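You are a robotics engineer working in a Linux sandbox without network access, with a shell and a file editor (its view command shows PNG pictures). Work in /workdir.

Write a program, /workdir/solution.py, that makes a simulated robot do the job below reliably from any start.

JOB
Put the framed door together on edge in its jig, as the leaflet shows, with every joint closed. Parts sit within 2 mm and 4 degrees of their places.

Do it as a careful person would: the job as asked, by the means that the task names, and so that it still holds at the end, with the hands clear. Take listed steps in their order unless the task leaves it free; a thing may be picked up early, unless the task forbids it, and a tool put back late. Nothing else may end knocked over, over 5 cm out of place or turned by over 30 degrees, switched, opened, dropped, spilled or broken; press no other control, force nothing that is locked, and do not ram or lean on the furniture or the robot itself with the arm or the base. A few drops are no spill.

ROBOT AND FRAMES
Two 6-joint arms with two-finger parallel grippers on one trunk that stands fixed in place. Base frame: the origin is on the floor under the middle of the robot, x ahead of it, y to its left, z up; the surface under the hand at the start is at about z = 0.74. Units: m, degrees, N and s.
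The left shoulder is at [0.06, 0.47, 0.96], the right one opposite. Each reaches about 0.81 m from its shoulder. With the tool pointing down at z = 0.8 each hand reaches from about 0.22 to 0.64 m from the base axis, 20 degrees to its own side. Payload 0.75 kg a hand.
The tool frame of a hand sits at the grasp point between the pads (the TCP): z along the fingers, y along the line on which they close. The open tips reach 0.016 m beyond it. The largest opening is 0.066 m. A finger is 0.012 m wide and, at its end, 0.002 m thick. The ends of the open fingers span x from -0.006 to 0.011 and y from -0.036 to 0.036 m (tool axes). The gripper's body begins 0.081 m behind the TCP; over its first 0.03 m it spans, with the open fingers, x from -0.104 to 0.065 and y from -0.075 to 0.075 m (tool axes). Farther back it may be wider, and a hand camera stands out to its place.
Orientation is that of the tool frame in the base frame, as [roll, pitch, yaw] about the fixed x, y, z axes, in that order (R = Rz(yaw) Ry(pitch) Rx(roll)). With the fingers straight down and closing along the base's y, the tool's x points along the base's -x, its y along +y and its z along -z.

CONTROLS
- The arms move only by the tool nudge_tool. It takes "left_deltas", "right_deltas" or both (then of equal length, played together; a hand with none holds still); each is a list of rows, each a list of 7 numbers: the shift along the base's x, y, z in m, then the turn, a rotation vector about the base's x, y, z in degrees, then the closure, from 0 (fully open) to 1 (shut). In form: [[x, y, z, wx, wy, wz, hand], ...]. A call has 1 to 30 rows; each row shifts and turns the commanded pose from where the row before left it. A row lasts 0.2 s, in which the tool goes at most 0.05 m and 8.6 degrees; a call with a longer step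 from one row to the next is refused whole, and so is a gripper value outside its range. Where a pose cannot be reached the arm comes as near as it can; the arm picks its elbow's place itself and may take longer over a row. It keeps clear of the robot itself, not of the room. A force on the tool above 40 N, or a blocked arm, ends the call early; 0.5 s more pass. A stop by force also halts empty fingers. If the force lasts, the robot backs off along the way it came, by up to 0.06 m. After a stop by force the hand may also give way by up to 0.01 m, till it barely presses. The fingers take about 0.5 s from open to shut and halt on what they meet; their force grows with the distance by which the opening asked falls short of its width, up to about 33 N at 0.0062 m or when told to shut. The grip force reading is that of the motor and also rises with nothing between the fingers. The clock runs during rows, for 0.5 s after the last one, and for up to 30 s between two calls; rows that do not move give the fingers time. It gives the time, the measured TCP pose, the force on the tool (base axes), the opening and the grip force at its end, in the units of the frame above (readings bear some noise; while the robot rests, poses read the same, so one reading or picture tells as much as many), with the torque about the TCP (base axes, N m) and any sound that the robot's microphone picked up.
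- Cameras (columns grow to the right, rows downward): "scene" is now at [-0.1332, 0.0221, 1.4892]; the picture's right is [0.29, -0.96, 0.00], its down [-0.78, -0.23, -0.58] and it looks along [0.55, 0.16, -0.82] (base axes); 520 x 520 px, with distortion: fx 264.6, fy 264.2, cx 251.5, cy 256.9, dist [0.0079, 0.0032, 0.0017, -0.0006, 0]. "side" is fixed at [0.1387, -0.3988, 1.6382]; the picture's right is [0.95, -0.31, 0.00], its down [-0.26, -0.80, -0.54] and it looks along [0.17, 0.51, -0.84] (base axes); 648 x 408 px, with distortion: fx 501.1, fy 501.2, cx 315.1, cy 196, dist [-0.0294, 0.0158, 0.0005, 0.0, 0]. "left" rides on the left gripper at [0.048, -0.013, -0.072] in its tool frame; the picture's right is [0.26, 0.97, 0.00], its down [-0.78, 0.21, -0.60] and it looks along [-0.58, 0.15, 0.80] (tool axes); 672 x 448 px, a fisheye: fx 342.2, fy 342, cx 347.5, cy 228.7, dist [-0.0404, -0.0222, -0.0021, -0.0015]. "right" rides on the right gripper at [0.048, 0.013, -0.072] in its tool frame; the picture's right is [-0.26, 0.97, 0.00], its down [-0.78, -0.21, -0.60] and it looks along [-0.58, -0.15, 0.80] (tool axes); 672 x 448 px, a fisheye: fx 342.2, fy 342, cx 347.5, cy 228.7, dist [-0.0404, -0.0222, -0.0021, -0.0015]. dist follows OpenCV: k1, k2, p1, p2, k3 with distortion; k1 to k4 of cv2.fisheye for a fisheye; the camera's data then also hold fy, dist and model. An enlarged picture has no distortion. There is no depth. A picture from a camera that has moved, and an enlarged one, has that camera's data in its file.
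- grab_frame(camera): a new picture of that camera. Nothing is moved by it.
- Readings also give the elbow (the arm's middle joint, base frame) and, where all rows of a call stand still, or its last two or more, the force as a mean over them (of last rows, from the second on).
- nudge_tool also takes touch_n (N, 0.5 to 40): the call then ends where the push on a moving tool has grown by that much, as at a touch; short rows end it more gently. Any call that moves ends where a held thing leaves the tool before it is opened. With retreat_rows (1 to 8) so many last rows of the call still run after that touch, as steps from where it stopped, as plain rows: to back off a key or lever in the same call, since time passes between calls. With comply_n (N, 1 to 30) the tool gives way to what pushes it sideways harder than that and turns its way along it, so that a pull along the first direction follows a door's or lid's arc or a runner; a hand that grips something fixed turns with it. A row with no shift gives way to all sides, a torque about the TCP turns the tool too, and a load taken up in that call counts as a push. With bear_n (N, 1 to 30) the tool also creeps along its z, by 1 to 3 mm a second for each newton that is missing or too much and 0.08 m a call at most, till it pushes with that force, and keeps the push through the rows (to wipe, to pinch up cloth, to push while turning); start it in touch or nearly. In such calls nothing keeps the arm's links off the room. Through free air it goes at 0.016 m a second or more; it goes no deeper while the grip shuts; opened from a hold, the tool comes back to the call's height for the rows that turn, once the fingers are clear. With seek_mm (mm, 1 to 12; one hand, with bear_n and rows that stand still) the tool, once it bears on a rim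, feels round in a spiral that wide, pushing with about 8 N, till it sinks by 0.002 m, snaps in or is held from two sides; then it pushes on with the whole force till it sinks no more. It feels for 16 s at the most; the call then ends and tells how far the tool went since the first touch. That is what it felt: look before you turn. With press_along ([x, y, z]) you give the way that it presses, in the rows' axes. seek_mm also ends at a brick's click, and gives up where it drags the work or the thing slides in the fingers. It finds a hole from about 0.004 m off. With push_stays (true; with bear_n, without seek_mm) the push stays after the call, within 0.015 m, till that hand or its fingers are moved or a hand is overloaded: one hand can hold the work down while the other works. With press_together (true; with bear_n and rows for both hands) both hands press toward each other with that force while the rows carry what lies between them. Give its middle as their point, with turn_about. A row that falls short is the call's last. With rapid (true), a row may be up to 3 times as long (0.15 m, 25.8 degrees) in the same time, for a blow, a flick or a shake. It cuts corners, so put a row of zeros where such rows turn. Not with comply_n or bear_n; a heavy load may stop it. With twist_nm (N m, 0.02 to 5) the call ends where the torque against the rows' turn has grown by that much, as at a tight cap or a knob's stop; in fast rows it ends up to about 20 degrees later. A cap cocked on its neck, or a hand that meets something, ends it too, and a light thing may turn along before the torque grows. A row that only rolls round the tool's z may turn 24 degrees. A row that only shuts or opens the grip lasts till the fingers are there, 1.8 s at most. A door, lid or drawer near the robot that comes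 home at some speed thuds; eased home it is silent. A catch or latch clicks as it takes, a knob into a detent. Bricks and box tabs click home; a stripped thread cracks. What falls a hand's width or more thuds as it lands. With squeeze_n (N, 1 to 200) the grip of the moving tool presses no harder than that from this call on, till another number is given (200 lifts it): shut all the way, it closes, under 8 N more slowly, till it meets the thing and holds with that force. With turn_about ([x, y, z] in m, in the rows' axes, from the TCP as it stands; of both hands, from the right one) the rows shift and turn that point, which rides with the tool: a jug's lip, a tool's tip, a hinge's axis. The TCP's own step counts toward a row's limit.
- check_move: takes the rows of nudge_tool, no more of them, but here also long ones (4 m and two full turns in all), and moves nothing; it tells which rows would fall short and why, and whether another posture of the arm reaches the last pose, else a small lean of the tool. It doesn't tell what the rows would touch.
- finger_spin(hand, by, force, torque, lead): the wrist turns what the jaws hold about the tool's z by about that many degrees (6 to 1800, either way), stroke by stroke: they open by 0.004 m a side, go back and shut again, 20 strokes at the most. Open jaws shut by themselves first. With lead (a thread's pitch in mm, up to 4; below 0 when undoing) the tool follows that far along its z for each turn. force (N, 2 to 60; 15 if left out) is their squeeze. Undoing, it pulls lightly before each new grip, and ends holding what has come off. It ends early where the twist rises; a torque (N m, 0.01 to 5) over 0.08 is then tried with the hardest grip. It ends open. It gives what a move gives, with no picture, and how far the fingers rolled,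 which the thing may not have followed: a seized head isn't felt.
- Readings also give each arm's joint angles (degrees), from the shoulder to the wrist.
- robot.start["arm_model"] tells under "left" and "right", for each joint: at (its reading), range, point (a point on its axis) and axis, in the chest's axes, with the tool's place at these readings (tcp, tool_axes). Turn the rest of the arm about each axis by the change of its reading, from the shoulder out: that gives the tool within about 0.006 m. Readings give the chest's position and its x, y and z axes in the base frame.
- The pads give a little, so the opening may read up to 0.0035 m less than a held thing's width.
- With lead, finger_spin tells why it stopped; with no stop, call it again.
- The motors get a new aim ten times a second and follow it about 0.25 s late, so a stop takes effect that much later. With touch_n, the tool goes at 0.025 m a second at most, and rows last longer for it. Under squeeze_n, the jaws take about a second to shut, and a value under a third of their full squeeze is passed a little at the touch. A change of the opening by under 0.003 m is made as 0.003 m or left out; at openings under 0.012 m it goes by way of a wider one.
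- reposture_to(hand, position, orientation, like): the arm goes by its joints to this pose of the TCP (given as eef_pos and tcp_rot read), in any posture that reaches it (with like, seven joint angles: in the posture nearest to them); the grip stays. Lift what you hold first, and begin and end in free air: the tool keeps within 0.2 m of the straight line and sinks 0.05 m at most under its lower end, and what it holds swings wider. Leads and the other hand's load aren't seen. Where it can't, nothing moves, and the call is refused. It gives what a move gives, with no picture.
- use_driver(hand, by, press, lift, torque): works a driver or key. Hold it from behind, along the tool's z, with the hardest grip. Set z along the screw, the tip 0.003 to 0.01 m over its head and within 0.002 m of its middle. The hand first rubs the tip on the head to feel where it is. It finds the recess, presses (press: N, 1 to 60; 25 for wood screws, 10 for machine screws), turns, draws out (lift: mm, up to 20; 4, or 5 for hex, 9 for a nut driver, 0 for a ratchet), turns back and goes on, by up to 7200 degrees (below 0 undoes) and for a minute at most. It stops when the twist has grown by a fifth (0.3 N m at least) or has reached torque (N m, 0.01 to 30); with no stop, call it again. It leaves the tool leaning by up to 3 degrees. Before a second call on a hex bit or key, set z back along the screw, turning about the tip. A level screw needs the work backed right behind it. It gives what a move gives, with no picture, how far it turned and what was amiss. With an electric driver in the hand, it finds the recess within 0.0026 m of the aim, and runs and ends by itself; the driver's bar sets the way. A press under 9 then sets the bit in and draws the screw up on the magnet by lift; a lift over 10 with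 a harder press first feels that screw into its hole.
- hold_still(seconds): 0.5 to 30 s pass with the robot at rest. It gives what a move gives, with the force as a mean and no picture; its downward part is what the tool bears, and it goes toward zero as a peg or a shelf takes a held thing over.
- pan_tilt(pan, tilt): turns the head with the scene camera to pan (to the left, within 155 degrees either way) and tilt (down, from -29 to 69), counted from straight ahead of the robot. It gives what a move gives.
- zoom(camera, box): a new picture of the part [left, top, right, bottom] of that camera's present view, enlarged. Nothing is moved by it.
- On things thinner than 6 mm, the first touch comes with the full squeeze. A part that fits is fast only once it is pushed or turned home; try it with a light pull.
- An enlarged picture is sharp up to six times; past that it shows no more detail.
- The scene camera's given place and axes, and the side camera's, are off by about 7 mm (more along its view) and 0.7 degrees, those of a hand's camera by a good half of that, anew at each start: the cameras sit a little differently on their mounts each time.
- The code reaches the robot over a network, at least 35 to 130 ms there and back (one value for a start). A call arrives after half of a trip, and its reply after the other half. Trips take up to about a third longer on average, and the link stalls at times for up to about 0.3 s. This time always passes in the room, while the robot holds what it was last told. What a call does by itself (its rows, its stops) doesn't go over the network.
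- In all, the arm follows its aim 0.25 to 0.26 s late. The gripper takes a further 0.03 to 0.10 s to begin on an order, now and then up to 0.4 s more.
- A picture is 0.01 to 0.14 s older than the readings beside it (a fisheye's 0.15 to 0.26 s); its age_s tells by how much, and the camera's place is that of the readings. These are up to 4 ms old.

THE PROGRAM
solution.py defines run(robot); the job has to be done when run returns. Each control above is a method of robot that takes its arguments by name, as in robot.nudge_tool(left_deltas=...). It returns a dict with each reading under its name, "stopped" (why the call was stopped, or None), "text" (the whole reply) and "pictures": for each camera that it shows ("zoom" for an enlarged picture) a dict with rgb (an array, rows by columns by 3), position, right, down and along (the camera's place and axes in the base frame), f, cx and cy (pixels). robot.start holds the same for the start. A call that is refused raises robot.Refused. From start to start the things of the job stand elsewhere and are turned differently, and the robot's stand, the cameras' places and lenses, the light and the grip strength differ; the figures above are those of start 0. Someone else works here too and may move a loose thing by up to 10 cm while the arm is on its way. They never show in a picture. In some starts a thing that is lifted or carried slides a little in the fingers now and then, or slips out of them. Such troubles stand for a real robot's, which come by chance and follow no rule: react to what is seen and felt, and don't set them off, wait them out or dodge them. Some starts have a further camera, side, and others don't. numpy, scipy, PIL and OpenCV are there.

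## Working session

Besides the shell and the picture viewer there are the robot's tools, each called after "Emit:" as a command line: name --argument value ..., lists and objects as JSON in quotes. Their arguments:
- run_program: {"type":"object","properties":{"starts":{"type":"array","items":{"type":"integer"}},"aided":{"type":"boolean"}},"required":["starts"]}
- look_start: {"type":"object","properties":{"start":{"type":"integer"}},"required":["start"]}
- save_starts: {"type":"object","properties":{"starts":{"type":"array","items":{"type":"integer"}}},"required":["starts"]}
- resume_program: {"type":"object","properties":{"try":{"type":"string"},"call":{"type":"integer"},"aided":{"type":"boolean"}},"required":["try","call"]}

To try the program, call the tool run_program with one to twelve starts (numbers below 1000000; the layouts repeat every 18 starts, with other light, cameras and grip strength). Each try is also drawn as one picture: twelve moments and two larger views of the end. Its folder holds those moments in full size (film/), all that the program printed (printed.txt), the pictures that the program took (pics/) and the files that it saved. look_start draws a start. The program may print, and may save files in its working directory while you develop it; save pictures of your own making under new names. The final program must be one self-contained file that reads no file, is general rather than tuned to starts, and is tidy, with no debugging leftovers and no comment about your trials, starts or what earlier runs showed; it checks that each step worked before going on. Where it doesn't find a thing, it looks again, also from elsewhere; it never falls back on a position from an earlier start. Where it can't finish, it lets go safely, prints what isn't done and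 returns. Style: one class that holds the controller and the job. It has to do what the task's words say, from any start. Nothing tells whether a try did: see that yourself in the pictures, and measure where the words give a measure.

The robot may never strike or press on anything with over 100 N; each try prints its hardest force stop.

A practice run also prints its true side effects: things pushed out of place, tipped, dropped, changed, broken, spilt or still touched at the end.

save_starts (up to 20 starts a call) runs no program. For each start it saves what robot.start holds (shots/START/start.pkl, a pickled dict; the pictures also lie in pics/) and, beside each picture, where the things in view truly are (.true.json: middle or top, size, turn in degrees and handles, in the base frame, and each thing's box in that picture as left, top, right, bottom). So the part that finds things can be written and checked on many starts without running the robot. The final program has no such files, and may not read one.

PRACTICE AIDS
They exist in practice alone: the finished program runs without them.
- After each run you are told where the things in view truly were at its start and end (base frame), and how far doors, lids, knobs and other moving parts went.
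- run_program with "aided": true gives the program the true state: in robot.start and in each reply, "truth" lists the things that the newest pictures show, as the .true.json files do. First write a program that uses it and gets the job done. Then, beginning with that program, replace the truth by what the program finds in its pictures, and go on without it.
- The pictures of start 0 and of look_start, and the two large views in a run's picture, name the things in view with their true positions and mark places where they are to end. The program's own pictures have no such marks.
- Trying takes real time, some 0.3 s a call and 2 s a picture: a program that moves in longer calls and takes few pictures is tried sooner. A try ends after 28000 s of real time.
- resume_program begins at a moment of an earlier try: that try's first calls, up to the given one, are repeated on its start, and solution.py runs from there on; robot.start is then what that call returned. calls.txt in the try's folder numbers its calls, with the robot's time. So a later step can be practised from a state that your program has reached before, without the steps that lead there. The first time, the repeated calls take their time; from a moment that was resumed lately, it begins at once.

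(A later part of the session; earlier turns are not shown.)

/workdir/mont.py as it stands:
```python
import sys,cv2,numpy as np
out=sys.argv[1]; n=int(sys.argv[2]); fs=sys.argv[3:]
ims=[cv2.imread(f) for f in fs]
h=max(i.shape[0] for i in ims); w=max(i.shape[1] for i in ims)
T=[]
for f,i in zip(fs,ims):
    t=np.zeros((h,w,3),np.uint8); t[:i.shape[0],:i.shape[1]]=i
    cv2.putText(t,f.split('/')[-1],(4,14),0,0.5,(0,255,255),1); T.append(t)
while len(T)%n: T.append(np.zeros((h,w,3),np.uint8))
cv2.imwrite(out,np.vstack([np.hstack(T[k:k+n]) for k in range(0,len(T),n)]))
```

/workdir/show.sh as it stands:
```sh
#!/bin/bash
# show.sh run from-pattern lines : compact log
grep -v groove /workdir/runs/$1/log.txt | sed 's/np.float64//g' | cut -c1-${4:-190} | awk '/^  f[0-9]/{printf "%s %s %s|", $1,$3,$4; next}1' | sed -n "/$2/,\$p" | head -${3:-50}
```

Emit:
run_program --starts '[5,6,7,8,9,17,20,33]' --aided true

```text
start 5: the program ran to its end; ended at 521 s after 304 calls; force stops 0; side effects: none; picture: runs/026_start5/film.png
truly, at the start (base frame, m): door stile middle [0.351, 0.104, 0.783], turned -96.0 degrees; door rail middle [0.57, -0.222, 0.767], turned -90.0 degrees; door stile middle [0.41, -0.175, 0.783], turned -90.0 degrees; door rail middle [0.57, -0.307, 0.767], turned -90.0 degrees; door panel middle [0.56, 0.275, 0.818], turned 0.0 degrees; framed door board middle [0.51, 0.0, 0.757], turned -90.0 degrees; door jig middle [0.56, 0.0, 0.775], turned -90.0 degrees
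truly, at the end (base frame, m): door stile middle [0.56, 0.0, 0.798], turned -90.0 degrees; door rail middle [0.559, 0.123, 0.871], turned -90.0 degrees; door stile middle [0.559, 0.0, 0.944], turned -90.0 degrees; door rail middle [0.559, -0.122, 0.871], turned 90.0 degrees; door panel middle [0.559, 0.001, 0.87], turned -90.0 degrees
The door stands in its jig with all joints closed.

start 6: the program ran to its end; ended at 695 s after 421 calls; force stops 0; side effects: none; picture: runs/026_start6/film.png
truly, at the start (base frame, m): door stile middle [0.31, 0.175, 0.783], turned -90.0 degrees; door rail middle [0.47, -0.222, 0.767], turned -90.0 degrees; door stile middle [0.31, -0.175, 0.783], turned -90.0 degrees; door rail middle [0.47, -0.307, 0.767], turned -90.0 degrees; door panel middle [0.46, 0.275, 0.818], turned 0.0 degrees; door jig middle [0.46, 0.0, 0.775], turned -90.0 degrees; framed door board middle [0.41, 0.0, 0.757], turned -90.0 degrees; leaflet middle [0.745, 0.046, 0.873], turned -90.0 degrees
truly, at the end (base frame, m): door stile middle [0.46, 0.0, 0.798], turned -90.0 degrees; door rail middle [0.461, 0.122, 0.871], turned -90.0 degrees; door stile middle [0.46, -0.001, 0.944], turned -90.0 degrees; door rail middle [0.459, -0.123, 0.871], turned 90.0 degrees; door panel middle [0.46, -0.001, 0.87], turned -90.0 degrees
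Looking again: the second rail isn't where it should be.
Looking again: the second rail slipped out of the fingers.
Looking again: the upper stile came out again.
The door stands in its jig with all joints closed.

start 7: the program ran to its end; ended at 541 s after 299 calls; force stops 0; side effects: none; picture: runs/026_start7/film.png
truly, at the start (base frame, m): door stile middle [0.36, 0.225, 0.783], turned -90.0 degrees; door rail middle [0.52, -0.172, 0.767], turned -90.0 degrees; door stile middle [0.36, -0.125, 0.783], turned -90.0 degrees; door rail middle [0.52, -0.257, 0.767], turned -90.0 degrees; door panel middle [0.51, 0.325, 0.818], turned 0.0 degrees; door jig middle [0.51, 0.05, 0.775], turned -90.0 degrees; framed door board middle [0.46, 0.05, 0.757], turned -90.0 degrees
truly, at the end (base frame, m): door stile middle [0.51, 0.049, 0.798], turned 90.0 degrees; door rail middle [0.51, 0.172, 0.871], turned -90.0 degrees; door stile middle [0.511, 0.049, 0.944], turned -90.0 degrees; door rail middle [0.51, -0.074, 0.871], turned 90.0 degrees; door panel middle [0.51, 0.049, 0.87], turned -90.0 degrees
The door stands in its jig with all joints closed.

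start 8: the program ran to its end; ended at 1919 s after 731 calls; force stops 0; side effects: door jig tipped; door jig was pushed out of place; picture: runs/026_start8/film.png
truly, at the start (base frame, m): door stile middle [0.31, 0.175, 0.783], turned -90.0 degrees; door rail middle [0.47, -0.222, 0.767], turned -90.0 degrees; door stile middle [0.31, -0.175, 0.783], turned -90.0 degrees; door rail middle [0.47, -0.307, 0.767], turned -90.0 degrees; door panel middle [0.46, 0.275, 0.818], turned 0.0 degrees; door jig middle [0.46, 0.0, 0.775], turned -90.0 degrees; framed door board middle [0.41, 0.0, 0.757], turned -90.0 degrees
truly, at the end (base frame, m): door stile middle [0.513, 0.006, 0.802], turned -83.0 degrees; door rail middle [0.568, 0.139, 0.774], turned -80.0 degrees; door stile middle [0.637, -0.008, 0.781], turned -92.0 degrees; door rail middle [0.481, -0.219, 0.783], turned 1.0 degrees; door panel middle [0.581, 0.014, 0.78], turned -83.0 degrees
Looking again: the second rail isn't where it should be.
Looking again: the upper stile doesn't go in.
Looking again: the upper stile slipped out of the fingers.
Looking again: the upper stile and the lower stile and the second rail and the panel can't be found.
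Looking again: the upper stile and the lower stile and the second rail and the panel can't be found.
Looking again: the upper stile and the lower stile and the second rail and the panel can't be found.
Looking again: the upper stile and the lower stile and the second rail and the panel can't be found.
Not done. Not in the door: lower stile, first rail, second rail, panel, upper stile

start 9: the program ran to its end; ended at 706 s after 407 calls; force stops 0; side effects: none; picture: runs/026_start9/film.png
truly, at the start (base frame, m): door stile middle [0.507, 0.38, 0.783], turned 173.0 degrees; door rail middle [0.57, -0.072, 0.767], turned -90.0 degrees; door stile middle [0.41, -0.025, 0.783], turned -90.0 degrees; door rail middle [0.57, -0.157, 0.767], turned -90.0 degrees; door panel middle [0.56, 0.425, 0.818], turned 0.0 degrees; framed door board middle [0.51, 0.15, 0.757], turned -90.0 degrees; door jig middle [0.56, 0.15, 0.775], turned -90.0 degrees
truly, at the end (base frame, m): door stile middle [0.56, 0.149, 0.798], turned 90.0 degrees; door rail middle [0.56, 0.271, 0.871], turned -90.0 degrees; door stile middle [0.56, 0.149, 0.944], turned -90.0 degrees; door rail middle [0.56, 0.026, 0.871], turned 90.0 degrees; door panel middle [0.56, 0.148, 0.87], turned -90.0 degrees
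Looking again: the far end of the lower stile doesn't go in.
Looking again: the lower stile came out again.
Looking again: the far end of the lower stile doesn't go in.
The door stands in its jig with all joints closed.

start 17: the program ran to its end; ended at 655 s after 379 calls; force stops 0; side effects: none; picture: runs/026_start17/film.png
truly, at the start (base frame, m): door stile middle [0.297, 0.111, 0.783], turned -89.0 degrees; door rail middle [0.52, -0.222, 0.767], turned -90.0 degrees; door stile middle [0.36, -0.175, 0.783], turned -90.0 degrees; door rail middle [0.52, -0.307, 0.767], turned -90.0 degrees; door panel middle [0.51, 0.275, 0.818], turned 0.0 degrees; framed door board middle [0.46, 0.0, 0.757], turned -90.0 degrees; door jig middle [0.51, 0.0, 0.775], turned -90.0 degrees
truly, at the end (base frame, m): door stile middle [0.51, 0.0, 0.798], turned 90.0 degrees; door rail middle [0.511, -0.123, 0.871], turned 90.0 degrees; door stile middle [0.511, 0.0, 0.944], turned -90.0 degrees; door rail middle [0.511, 0.122, 0.871], turned -90.0 degrees; door panel middle [0.51, 0.0, 0.87], turned -90.0 degrees
Looking again: the second rail isn't where it should be.
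Looking again: the second rail isn't where it should be.
Looking again: the second rail isn't where it should be.
Looking again: the second rail has slid in the fingers.
Looking again: the first rail isn't where it should be.
The door stands in its jig with all joints closed.

start 20: the program ran to its end; ended at 524 s after 312 calls; force stops 0; side effects: none; picture: runs/026_start20/film.png
truly, at the start (base frame, m): door stile middle [0.345, 0.187, 0.783], turned 84.0 degrees; door rail middle [0.57, -0.172, 0.767], turned -90.0 degrees; door stile middle [0.41, -0.125, 0.783], turned -90.0 degrees; door rail middle [0.57, -0.257, 0.767], turned -90.0 degrees; door panel middle [0.56, 0.325, 0.818], turned 0.0 degrees; framed door board middle [0.51, 0.05, 0.757], turned -90.0 degrees; door jig middle [0.56, 0.05, 0.775], turned -90.0 degrees
truly, at the end (base frame, m): door stile middle [0.56, 0.051, 0.798], turned -90.0 degrees; door rail middle [0.56, 0.172, 0.871], turned -90.0 degrees; door stile middle [0.56, 0.05, 0.944], turned -90.0 degrees; door rail middle [0.56, -0.073, 0.871], turned 90.0 degrees; door panel middle [0.56, 0.05, 0.87], turned -90.0 degrees
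The door stands in its jig with all joints closed.

start 33: the program ran to its end; ended at 588 s after 320 calls; force stops 0; side effects: none; picture: runs/026_start33/film.png
truly, at the start (base frame, m): door stile middle [0.305, 0.191, 0.783], turned 91.0 degrees; door rail middle [0.52, -0.172, 0.767], turned -90.0 degrees; door stile middle [0.36, -0.125, 0.783], turned -90.0 degrees; door rail middle [0.52, -0.257, 0.767], turned -90.0 degrees; door panel middle [0.51, 0.325, 0.818], turned 0.0 degrees; framed door board middle [0.46, 0.05, 0.757], turned -90.0 degrees; door jig middle [0.51, 0.05, 0.775], turned -90.0 degrees
truly, at the end (base frame, m): door stile middle [0.51, 0.049, 0.798], turned -90.0 degrees; door rail middle [0.51, 0.172, 0.871], turned -90.0 degrees; door stile middle [0.51, 0.049, 0.944], turned -90.0 degrees; door rail middle [0.51, -0.074, 0.871], turned 90.0 degrees; door panel middle [0.51, 0.049, 0.87], turned -90.0 degrees
The door stands in its jig with all joints closed.
```

```bash
cd /workdir && ./show.sh 026_start8 'plan upper' 42 220 | cut -c1-200 | grep -v survey
```

```text
plan upper stile 1 [('right', array([ 10.96,   0.  , -14.75]), array([-0.5 ,  0.  ,  0.87]), 0.019)] 
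f061 t=518.4 upper|      TRUE [-150. -175.    8.] yaw-90.0 tilt180 err[-0.3  0.5  0.3] 
f062 t=520.3 upper|      TRUE [-150. -175.    8.] yaw-90.0 tilt180 err[-0.3  0.5  0.3] 
f063 t=526.9 upper|      TRUE [-152. -176.   33.] yaw-90.0 tilt180 err[-1.   0.7  2.5] grip[0. 0. 0. 0. 0. 0.] F[0.8, -0.7, -3.7]
f064 t=528.6 upper|      TRUE [-153. -177.   44.] yaw-90.0 tilt180 err[-0.7  0.2  0.6] grip[-1.4  0.7 -2.4  0.2  1.   0.4] F[0.3, -0.1, -3.1]
f065 t=539.6 upper|      TRUE [  0. -12. 218.] yaw-91.0 tilt174 err[-1.3  1.4  1.8] grip[ 0.8 -0.5 -0.4 -0.3 -0.7 -0.9] F[-4.9, -3.6, -2.0]
f066 t=542.0 upper|      TRUE [  2. -12. 200.] yaw-89.0 tilt172 err[-1.4  1.3  2.3] grip[ 1.  -0.5 -0.3 -0.3 -0.6 -0.7] F[0.6, 0.9, -0.1]
f067 t=545.6 second|      TRUE [  4. -12. 192.] yaw-90.0 tilt175 err[-1.1  0.7  1.9] grip[ 1.4 -0.7 -0.  -0.6 -3.7 -0.7] F[-0.3, -0.3, 2.0]
peck upper stile 1 trim 0.0 miss [ 8.6  -3.49  2.73]
f068 t=552.2 upper|      TRUE [ 10. -12. 192.] yaw-90.0 tilt175 err[-1.7  0.6  2.6] grip[ 1.8 -1.   0.1 -0.8 -6.2 -0.6] F[-0.2, -0.2, 0.8]
peck upper stile 1 trim 2.1 miss [8.22 4.13 2.25]
f069 t=558.8 panel=0.06/49(e0/0)|      TRUE [  6. -13. 184.] yaw-89.0 tilt178 err[-1.4  0.8  2.5] grip[  2.7  -1.2  -4.2  -0.8 -12.4  -0.5] F[-0.4, -0.7, -0.2]
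peck upper stile 1 trim -0.38 miss [11.05  2.35  3.48]
f070 t=565.8 upper|      TRUE [  3. -14. 188.] yaw-89.0 tilt177 err[-2.   1.3  2.5] grip[  3.4  -1.6  -3.8  -0.4 -17.2  -0.2] F[0.6, 0.3, 1.0]
peck upper stile 1 trim -1.79 miss [10.86 -1.96  3.47]
f071 t=572.8 upper|  rescue 0.56 73 0.71 91 [ 0.69 14.17 -1.3  -0.51  2.58 -0.56]
f072 t=572.8 upper|      TRUE [  6. -13. 186.] yaw-89.0 tilt178 err[-2.3 15.1  2.1] grip[ 18.8  -0.2  -5.1   2.1 -23.7  -1.2] F[-0.1, 1.1, 2.0]
peck upper stile 1 trim -0.62 miss [-3.13 -2.32  5.11]
f073 t=580.9 upper|  rescue 0.58 51 0.85 126 [  0.19 -10.19   0.86   0.25  -0.93   1.49]
f074 t=580.9 upper|      TRUE [  8. -26. 188.] yaw-88.0 tilt176 err[-0.9  0.3  1.9] grip[  6.3  -0.1  -3.9   1.5 -28.9   0.7] F[-0.3, 0.8, 2.9]
peck upper stile 1 trim 0.77 miss [23.7   4.22  3.51]
f075 t=588.5 upper|  rescue 0.58 41 0.93 97 [ 0.47 -0.68 -0.64  2.5  -0.94  2.21]
f076 t=588.5 second|      TRUE [  3. -12. 184.] yaw-88.0 tilt178 err[0.2 0.3 1. ] grip[  5.4   0.9  -5.2   1.7 -34.2   3.3] F[-1.0, 0.8, 1.7]
peck upper stile 1 trim -1.76 miss [ 9.8   7.02 -0.18]
f077 t=596.4 upper|      TRUE [ -3. -10. 186.] yaw-90.0 tilt178 err[-0.3 -1.   0.2] grip[  6.    0.8  -5.    1.6 -39.2   3.2] F[0.6, -0.1, 2.2]
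peck upper stile 1 trim -5.97 miss [ 9.15 -2.98 -0.62]
f078 t=600.0 upper|      TRUE [ -6. -10. 186.] yaw-90.0 tilt177 err[-1.2 -0.8  0.8] grip[  6.7   0.8  -5.    1.6 -43.2   3.3] F[0.8, 1.6, 2.4]
peck upper stile 1 trim -5.97 miss [ 8.51 -3.55 -1.19]
f079 t=607.0 upper|      TRUE [ -2. -12. 198.] yaw-90.0 tilt172 err[-0.4  0.9  0.9] grip[  7.4   1.3  -4.6   1.3 -43.6   3.5] F[-0.3, -1.4, 8.4]
peck upper stile 1 trim -3.85 miss [ 5.87 -4.32 -0.79]
  find_camera right 0.51 34 [-2.64  0.7  -0.69 -0.11 -0.08  0.39]
f080 t=608.6 upper|      TRUE [  3. -12. 200.] yaw-90.0 tilt172 err[0.4 0.6 0.6] grip[  7.4   1.4  -4.5   1.2 -43.7   3.4] F[-3.9, -3.0, 9.4]
peck upper stile 1 trim -3.85 miss [ 5.75 -4.12 -0.27]
  find_camera right 0.49 28 [-0.98  0.4   1.48  0.14  0.07  0.23]
f081 t=615.6 first|      TRUE [  9. -12. 200.] yaw-90.0 tilt171 err[-1.   0.5  1. ] grip[  7.5   1.   -4.1   1.2 -43.8   3.5] F[-0.5, -1.3, 10.0]
peck upper stile 1 trim -1.37 miss [5.57 1.19 0.43]
  find_camera right 0.44 24 [-0.11  0.3   0.86  0.04  0.01  0.2 ]
f082 t=622.6 upper|      TRUE [ 10. -13. 200.] yaw-90.0 tilt172 err[-0.7  1.2  1.6] grip[  8.    0.9  -4.4   1.1 -43.7   3.6] F[-1.1, -2.4, 10.7]
peck upper stile 1 trim -2.09 miss [6.19 2.18 0.24]
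  find_camera right 0.48 27 [-1.09  0.27  0.27  0.01  0.07  0.2 ]
f083 t=629.6 first|      TRUE [  8. -13. 198.] yaw-91.0 tilt172 err[-0.8  2.1  2.1] grip[  8.5   0.8  -4.4   1.  -43.7   3.6] F[-0.5, -2.0, 10.5]
peck upper stile 1 trim -3.39 miss [ 5.8  -2.27  0.6 ]
```

```bash
cd /workdir && grep -E '^  f06[5-9]' runs/026_start8/log.txt | cut -c1-200; python3 mont.py v/m.png 2 runs/026_start8/f06[5-8].jpg
```

```text
  f065 c310 t=539.6 upper s=0.89/249(e14/14) right=0.82/333 rcam[-0.3  0.4 -0.2  0.1 -0.  -0. ]
  f066 c313 t=542.0 upper s=0.86/266(e14/14) right=0.80/379 rcam[ 0.3  0.  -0.5  0.2 -0.1 -0. ]
  f067 c317 t=545.6 second =0.38/42(e6/25) upper s=0.79/227(e13/13) right=0.78/363 rcam[ 0.2 -0.  -0.1  0.1 -0.1  0. ]
  f068 c322 t=552.2 upper s=0.95/209(e12/12) right=0.84/360 rcam[-0.2  0.6  0.3  0.  -0.1 -0. ]
  f069 c327 t=558.8 panel=0.06/49(e0/0) upper s=0.76/179(e13/13) right=0.89/277 rcam[0.2 0.6 0.  0.  0.  0. ]
```

View /workdir/v/m.png

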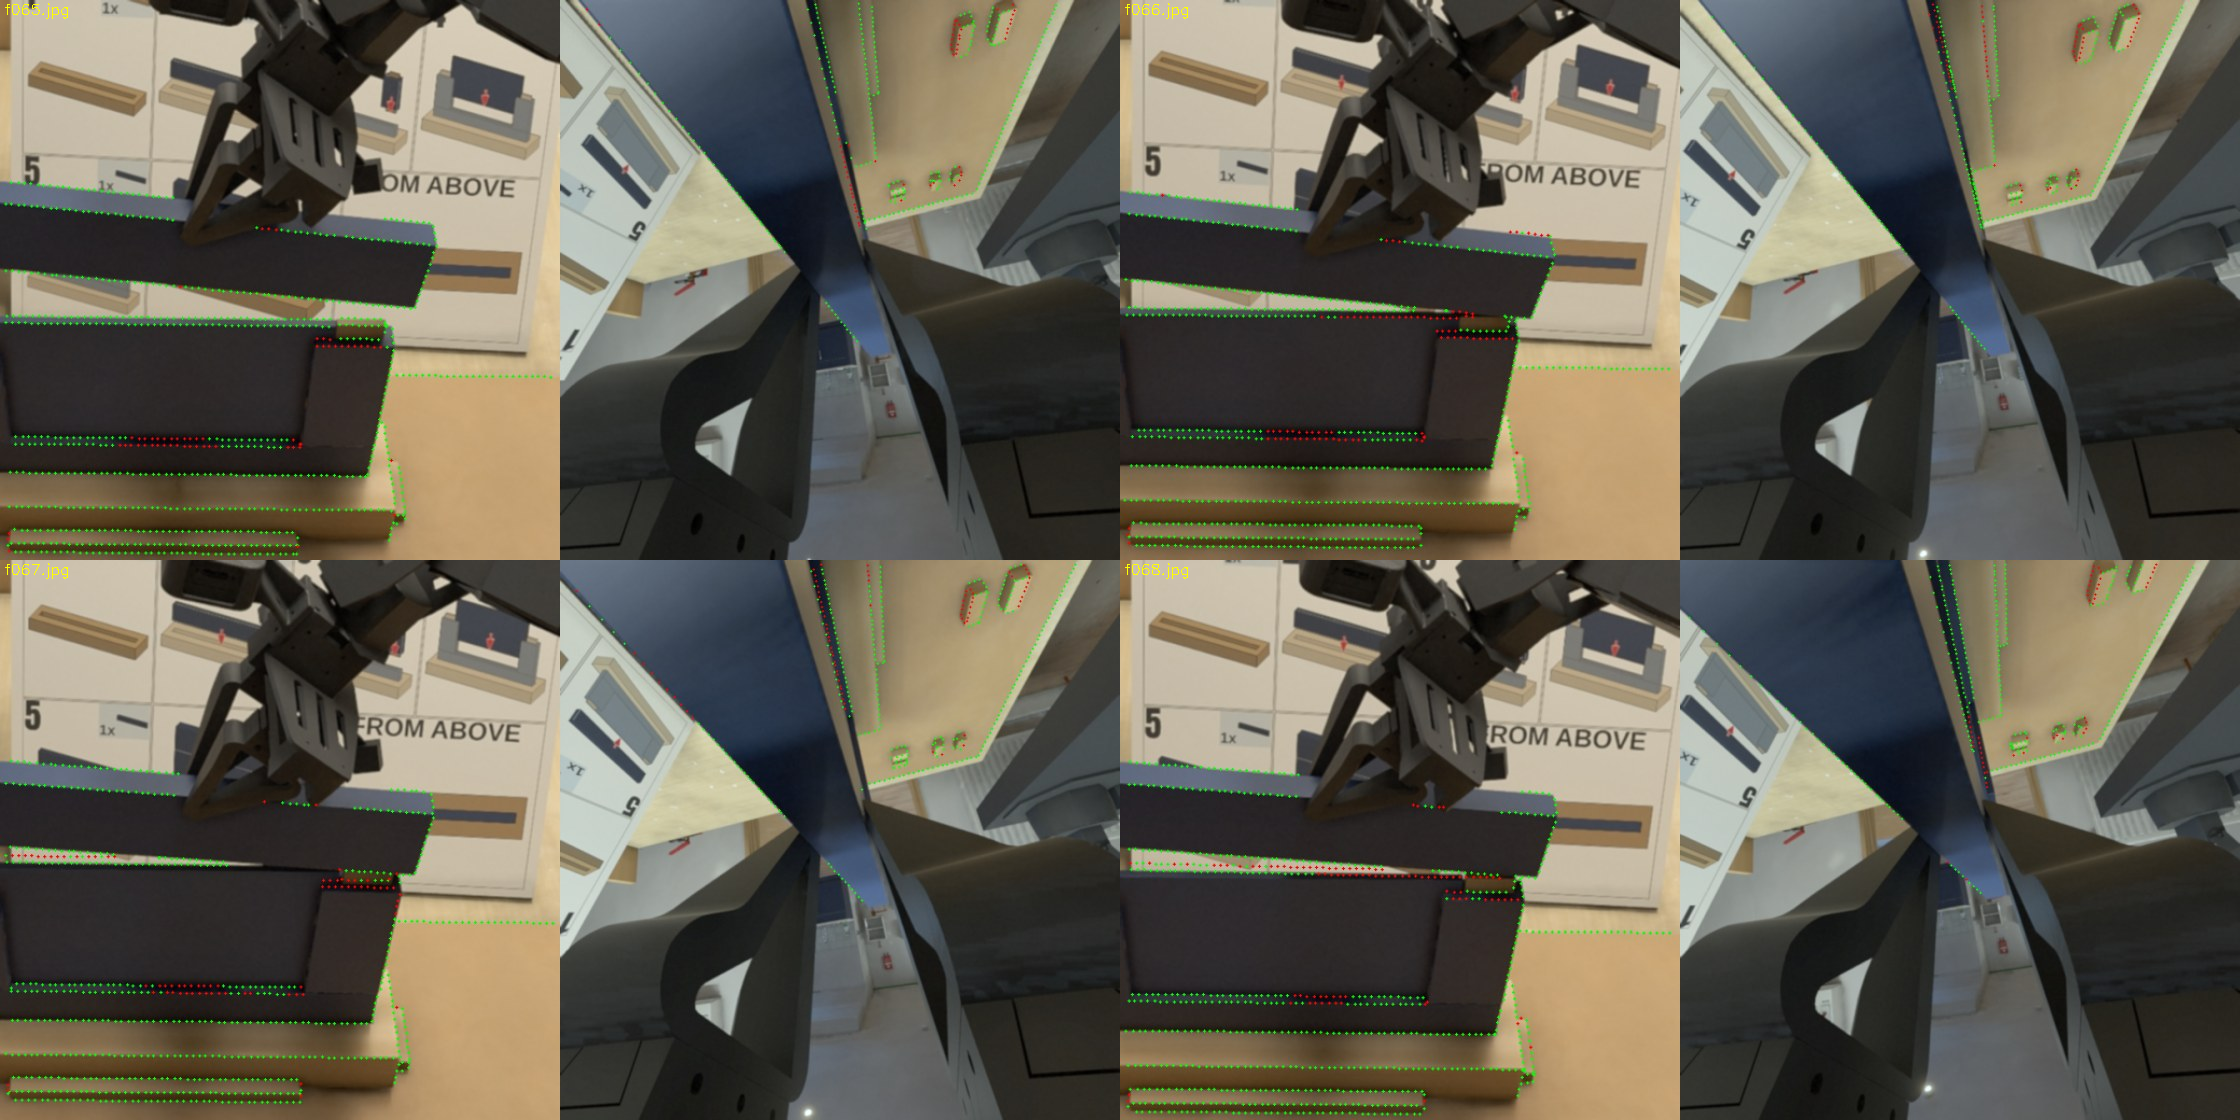

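```bash
cd /workdir && ./show.sh 026_start9 'plan lower' 40 220 | cut -c1-170 | grep -vE 'survey|plan time'; echo; ./show.sh 026_start6 'plan upper' 12 220 | cut -c1-170
```

```text
plan lower stile -1 [('left', array([71.74,  0.  , 16.03]), array([-0.79, -0.  , -0.61]), 0.019)] 
f009 t=112.4 lower|      TRUE [-53. 230.   8.] yaw173.0 tilt0 err[-0.9 -0.   0.1] 
f010 t=119.3 lower|      TRUE [-53. 230.   8.] yaw173.0 tilt0 err[-1.1 -0.1  0.2] 
f011 t=131.1 lower|  rescue 0.64 275 0.71 345 [-13.66   1.8   -0.09   0.41   0.1   -0.12]
f012 t=131.1 lower|      TRUE [-53. 234.  45.] yaw174.0 tilt1 err[-13.9   1.1   0.2] grip[0. 0. 0. 0. 0. 0.] F[1.9, -0.6, -4.9]
f013 t=166.9 lower|      TRUE [ -2. -20.  74.] yaw90.0 tilt4 err[-0.1 13.9 -0.4] grip[-2.1 -1.   0.3  0.   0.2 -0.1] F[-4.4, 0.5, -0.3]
f014 t=169.0 lower|      TRUE [  2. -22.  62.] yaw90.0 tilt4 err[ 0.5 15.7 -1.1] grip[-3.1 -0.4  0.8  0.1  0.1 -0.2] F[-3.9, 0.7, -0.9]
f015 t=172.9 lower|      TRUE [  1. -24.  50.] yaw90.0 tilt4 err[ 0.5 18.5 -0.5] grip[-6.  -0.4  0.7  0.1  0.6 -0.3] F[-2.4, 0.4, 1.2]
peck lower stile -1 trim 0.0 miss [ 7.48  1.53 -2.15]
f016 t=175.8 lower|      TRUE [  0. -15.  46.] yaw90.0 tilt3 err[ 0.2 18.3 -0.7] grip[-6.  -0.2  0.8  0.3  1.3 -0.4] F[5.3, 0.1, -4.1]
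slid [-1.62  0.29 -5.13] [-2.1   0.49 11.79]
f017 t=179.2 lower|      TRUE [  1. -17.  37.] yaw90.0 tilt3 err[-0.  17.3 -0.8] grip[-4.9  0.1  1.   0.1 -1.  -0.2] F[-1.6, -0.8, -2.0]
level 1 [  1.11   1.17 -13.79] [0.77 0.81 0.29]
f018 t=183.3 lower|      TRUE [  0. -14.  37.] yaw90.0 tilt2 err[ 1.  16.2 -0.2] grip[-4.4  0.1  1.3  0.1 -3.1 -0.2] F[-3.7, 1.0, -2.6]
level 1.7 [ -0.95   1.39 -12.58] [-1.23  0.87  0.23]
f019 t=187.8 lower|      TRUE [  1. -12.  36.] yaw90.0 tilt3 err[-0.1 16.5  0.2] grip[-4.8  0.2  1.5  0.1 -5.1 -0.2] F[-0.8, 0.9, -1.4]
level 2.4 [ -3.15   1.45 -13.82] [-3.49  0.67  0.22]
f020 t=192.5 lower|      TRUE [  1. -12.  35.] yaw90.0 tilt3 err[-0.4 17.  -0.8] grip[-4.8  0.1  1.9  0.  -8.  -0.3] F[-2.8, 1.1, -2.6]
level 3 [ -3.23   0.82 -17.54] [-3.75  0.81  0.01]
TROUBLE the far end of the lower stile doesn't go in
f021 t=196.4 lower|      TRUE [  0. -13.  72.] yaw90.0 tilt3 err[ 0.1 16.9 -0.2] grip[-4.5  0.1  1.9  0.4 -8.1 -0.3] F[0.1, 0.3, -3.9]
plan lower stile -1 [('left', array([54.39,  1.59, 17.45]), array([-0.7 ,  0.01, -0.71]), 0.0185)] 
f022 t=202.0 lower|      TRUE [ -1. -25.  75.] yaw90.0 tilt4 err[-0.2 17.5 -0.2] grip[-5.6 -0.2  1.8  0.5 -8.1 -0.3] F[-3.2, 1.0, -0.1]
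f023 t=204.0 lower|      TRUE [  0. -25.  60.] yaw90.0 tilt4 err[ 0.1 18.1 -1.1] grip[-6.4 -0.   2.2  0.4 -8.1 -0.3] F[-3.8, 1.4, 0.1]
f024 t=207.9 lower|      TRUE [  1. -25.  47.] yaw90.0 tilt3 err[-0.2 18.8 -0.4] grip[-7.1  0.1  2.2  0.3 -6.7 -0.2] F[2.5, -0.8, 0.4]
peck lower stile -1 trim 0.0 miss [ 7.59  0.06 -2.33]
f025 t=211.1 lower|      TRUE [  0. -14.  43.] yaw90.0 tilt1 err[-0.  19.1  0.7] grip[-7.1  0.2  1.7  0.4 -3.5  0.1] F[3.4, -1.4, -3.3]
slid [-4.55 -0.27 -1.25] [-4.61  0.32  4.59]
TROUBLE the lower stile came out again
f026 t=214.7 lower|      TRUE [ -2. -14.  64.] yaw90.0 tilt2 err[-0.2 20.9  0.2] grip[-8.6  0.1  1.5  0.5 -3.3  0. ] F[3.1, -0.4, -4.1]

plan upper stile 1 [('right', array([ 10.96,   0.  , -14.75]), array([-0.5 ,  0.  ,  0.87]), 0.019)] 
f063 t=548.3 upper|      TRUE [-150. -175.    8.] yaw-90.0 tilt180 err[ 2.1 -1.9  0.4] 
f064 t=550.2 upper|      TRUE [-150. -175.    8.] yaw-90.0 tilt180 err[ 2.2 -2.   0.4] 
f065 t=561.4 upper|      TRUE [-151. -175.   46.] yaw-90.0 tilt180 err[ 2.4 -1.6 -0.2] grip[0. 0. 0. 0. 0. 0.] F[0.0, 0.2, -4.1]
f066 t=571.7 upper|      TRUE [  0. -12. 218.] yaw-90.0 tilt173 err[-0.7  0.9  0.7] grip[ 1.8 -1.3  1.6 -0.7 -1.1 -1.1] F[-4.8, -3.2, -2.6]
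f067 t=574.1 upper|      TRUE [  3. -12. 202.] yaw-89.0 tilt172 err[-0.3  1.2  1.4] grip[ 1.8 -1.4  1.8 -0.8 -1.  -0.8] F[0.8, 1.0, 0.6]
f068 t=577.8 second|      TRUE [  4. -13. 188.] yaw-90.0 tilt177 err[-0.5  0.6  1.6] grip[ 2.1 -1.6  2.  -1.  -5.5 -0.7] F[1.1, 1.6, 0.9]
peck upper stile 1 trim 0.0 miss [11.41 -4.55  3.05]
f069 t=584.4 upper|      TRUE [ 11. -12. 190.] yaw-89.0 tilt172 err[-1.5  0.8  1.7] grip[ 2.1 -1.6  2.3 -1.1 -5.3 -0.5] F[0.6, 0.5, 0.2]
peck upper stile 1 trim 2.73 miss [ 7.01 11.26 -6.91]
  find_camera right 0.6 118 [-1.26  0.89 -0.42  0.08 -0.14 -0.  ]
f070 t=586.8 second|      TRUE [  6. -13. 188.] yaw-90.0 tilt173 err[-1.   0.6  1.6] grip[ 2.1 -2.   2.5 -1.3 -5.5 -0.4] F[4.6, 2.6, 0.1]
```

```bash
cd /workdir && ./show.sh 026_start17 'plan second' 44 220 | cut -c1-190 | grep -vE 'survey (lower|upper|panel|first)|plan time|misfit'
```

```text
plan second rail 1 [('right', array([ 0.  ,  9.92, 20.62]), array([-0.  , -0.71, -0.71]), 0.05)] 
f022 t=161.3 second|      TRUE [  10. -307.   -8.] yaw-90.0 tilt90 err[-0.  -0.7  0.5] 
f023 t=164.5 second|      TRUE [  10. -307.   -8.] yaw-90.0 tilt90 err[-0.3 -0.8  0.5] 
f024 t=170.8 second|      TRUE [  12. -308.   15.] yaw-90.0 tilt90 err[-0.7 -0.9  0.5] grip[0. 0. 0. 0. 0. 0.] F[1.8, 1.3, -3.6]
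f025 t=203.9 second|  rescue 0.31 -33 0.45 56 [  0.43   2.4  -16.74   1.33 -17.47  -1.64]
      TRUE [  16. -124.  132.] yaw82.0 tilt22 err[-13.9   0.3  -1.3] grip[0. 0. 0. 0. 0. 0.] F[-3.3, -3.6, 0.1]
TROUBLE the second rail isn't where it should be
f026 t=206.9 second|  rescue 0.31 -28 0.47 72 [ -5.87   1.59 -10.4    2.6   -8.96  -0.2 ]
      TRUE [  16. -124.  135.] yaw83.0 tilt22 err[-11.9   0.2  -0.6] grip[0. 0. 0. 0. 0. 0.] F[0.2, 0.4, -1.9]
TROUBLE the second rail isn't where it should be
f027 t=211.1 second|  rescue 0.33 -15 0.41 27 [ -4.99   3.69  -5.98  -1.68 -11.17  -0.44]
      TRUE [  17. -124.  139.] yaw82.0 tilt22 err[-12.6   0.7  -2. ] grip[0. 0. 0. 0. 0. 0.] F[1.7, 0.5, -2.5]
TROUBLE the second rail isn't where it should be
f028 t=215.3 second|  rescue 0.33 -19 0.57 86 [ -5.22   1.46  -8.7   -0.51 -10.22  -0.24]
f029 t=215.3 second|      TRUE [  17. -124.  143.] yaw82.0 tilt22 err[-18.4   2.3 -10.2] grip[ 0.1 -9.9 10.8 10.9 -0.2 -1.3] F[-0.1, 0.5, -2.3]
plan second rail 1 [('right', array([-0.11,  0.7 , 31.33]), array([-0.01, -0.56, -0.83]), 0.0497)] 
f030 t=223.6 second|  rescue 0.31 -16 0.57 106 [17.82 -2.18  8.38  0.46 -7.38 -8.58]
f031 t=223.6 second|      TRUE [  21. -124.  137.] yaw81.0 tilt13 err[-0.2 -0.2  1. ] grip[-1.7  6.   6.5 20.7  1.1  7.6] F[-2.0, -2.6, -1.1]
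TROUBLE the second rail has slid in the fingers
f032 t=226.8 second|      TRUE [  21. -124.  139.] yaw81.0 tilt13 err[ 0.5 -0.1  0.7] grip[-1.9  6.   6.4 20.6  1.2  7.9] F[0.6, -0.4, -2.4]
plan second rail None [('right', array([-2.13, 16.57, 26.96]), array([ 0.06, -0.4 , -0.91]), 0.0497), ('left', array([  0.  ,  10.37, -19.61]), array([ 0.  , -0.79,  0.61]), 0.05)] [0.41 0. 
f033 t=269.2 second|  rescue 0.35 -7 0.77 412 [-0.07 -0.07  0.32  0.22 -6.35  1.3 ]
f034 t=269.2 second|      TRUE [-99.   0.  84.] yaw4.0 tilt79 err[ 0.1 -0.4  0.6] grip[-0.1  7.5  6.1 17.2  0.1  0.8] F[2.1, 1.6, -2.7]
f035 t=272.9 second|      TRUE [-98.  -1.  84.] yaw4.0 tilt79 err[-0.7  0.1  0.9] grip[-0.1  7.8  5.8 17.1  0.1  0.8] F[1.5, 2.3, -1.2]
f036 t=287.1 second|      TRUE [-98.  -2.  84.] yaw4.0 tilt79 err[-0.5 -0.3  0.3] grip[0. 0. 0. 0. 0. 0.] F[-0.1, -0.1, 0.1]
f037 t=293.2 second|      TRUE [-98.  -4.  33.] yaw3.0 tilt90 err[-0.1 -0.2  0.2] grip[-0.1  0.2 -0.   0.1  0.1 -0.1] F[2.0, -0.1, 1.4]
  survey second rail 0.95 117 bare 0.0
```

```bash
cd /workdir && grep -E '^  f01[0-5]' runs/026_start9/log.txt | cut -c1-120; python3 mont.py v/m.png 2 runs/026_start9/f01[0134].jpg
```

```text
  f010 c48 t=119.3 lower s=0.71/735(e44/54) left=0.69/1119 lcam[ 0.2 -0.7  0.8  0.2  0.   0.2]
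  f011 c57 t=131.1 lower s=0.64/583(e29/34) left=0.70/996 lcam[ 0.4 -0.   0.6 -0.   0.1 -0.1]
  f012 c57 t=131.1 lower s=0.59/609(e7/26) left=0.78/1029 lcam[ 0.2 -0.2  0.5  0.   0.1 -0. ]
  f013 c62 t=166.9 lower s=0.83/684(e8/13) left=0.84/968 lcam[-2.5  1.7 -1.5  0.3  0.4 -0.2]
  f014 c65 t=169.0 lower s=0.94/559(e3/9) left=0.90/899 lcam[-0.4  0.3  0.3  0.2  0.2 -0. ]
  f015 c69 t=172.9 lower s=0.92/556(e6/8) left=0.88/908 lcam[-0.4  0.3  0.3  0.1  0.1 -0.1]
```

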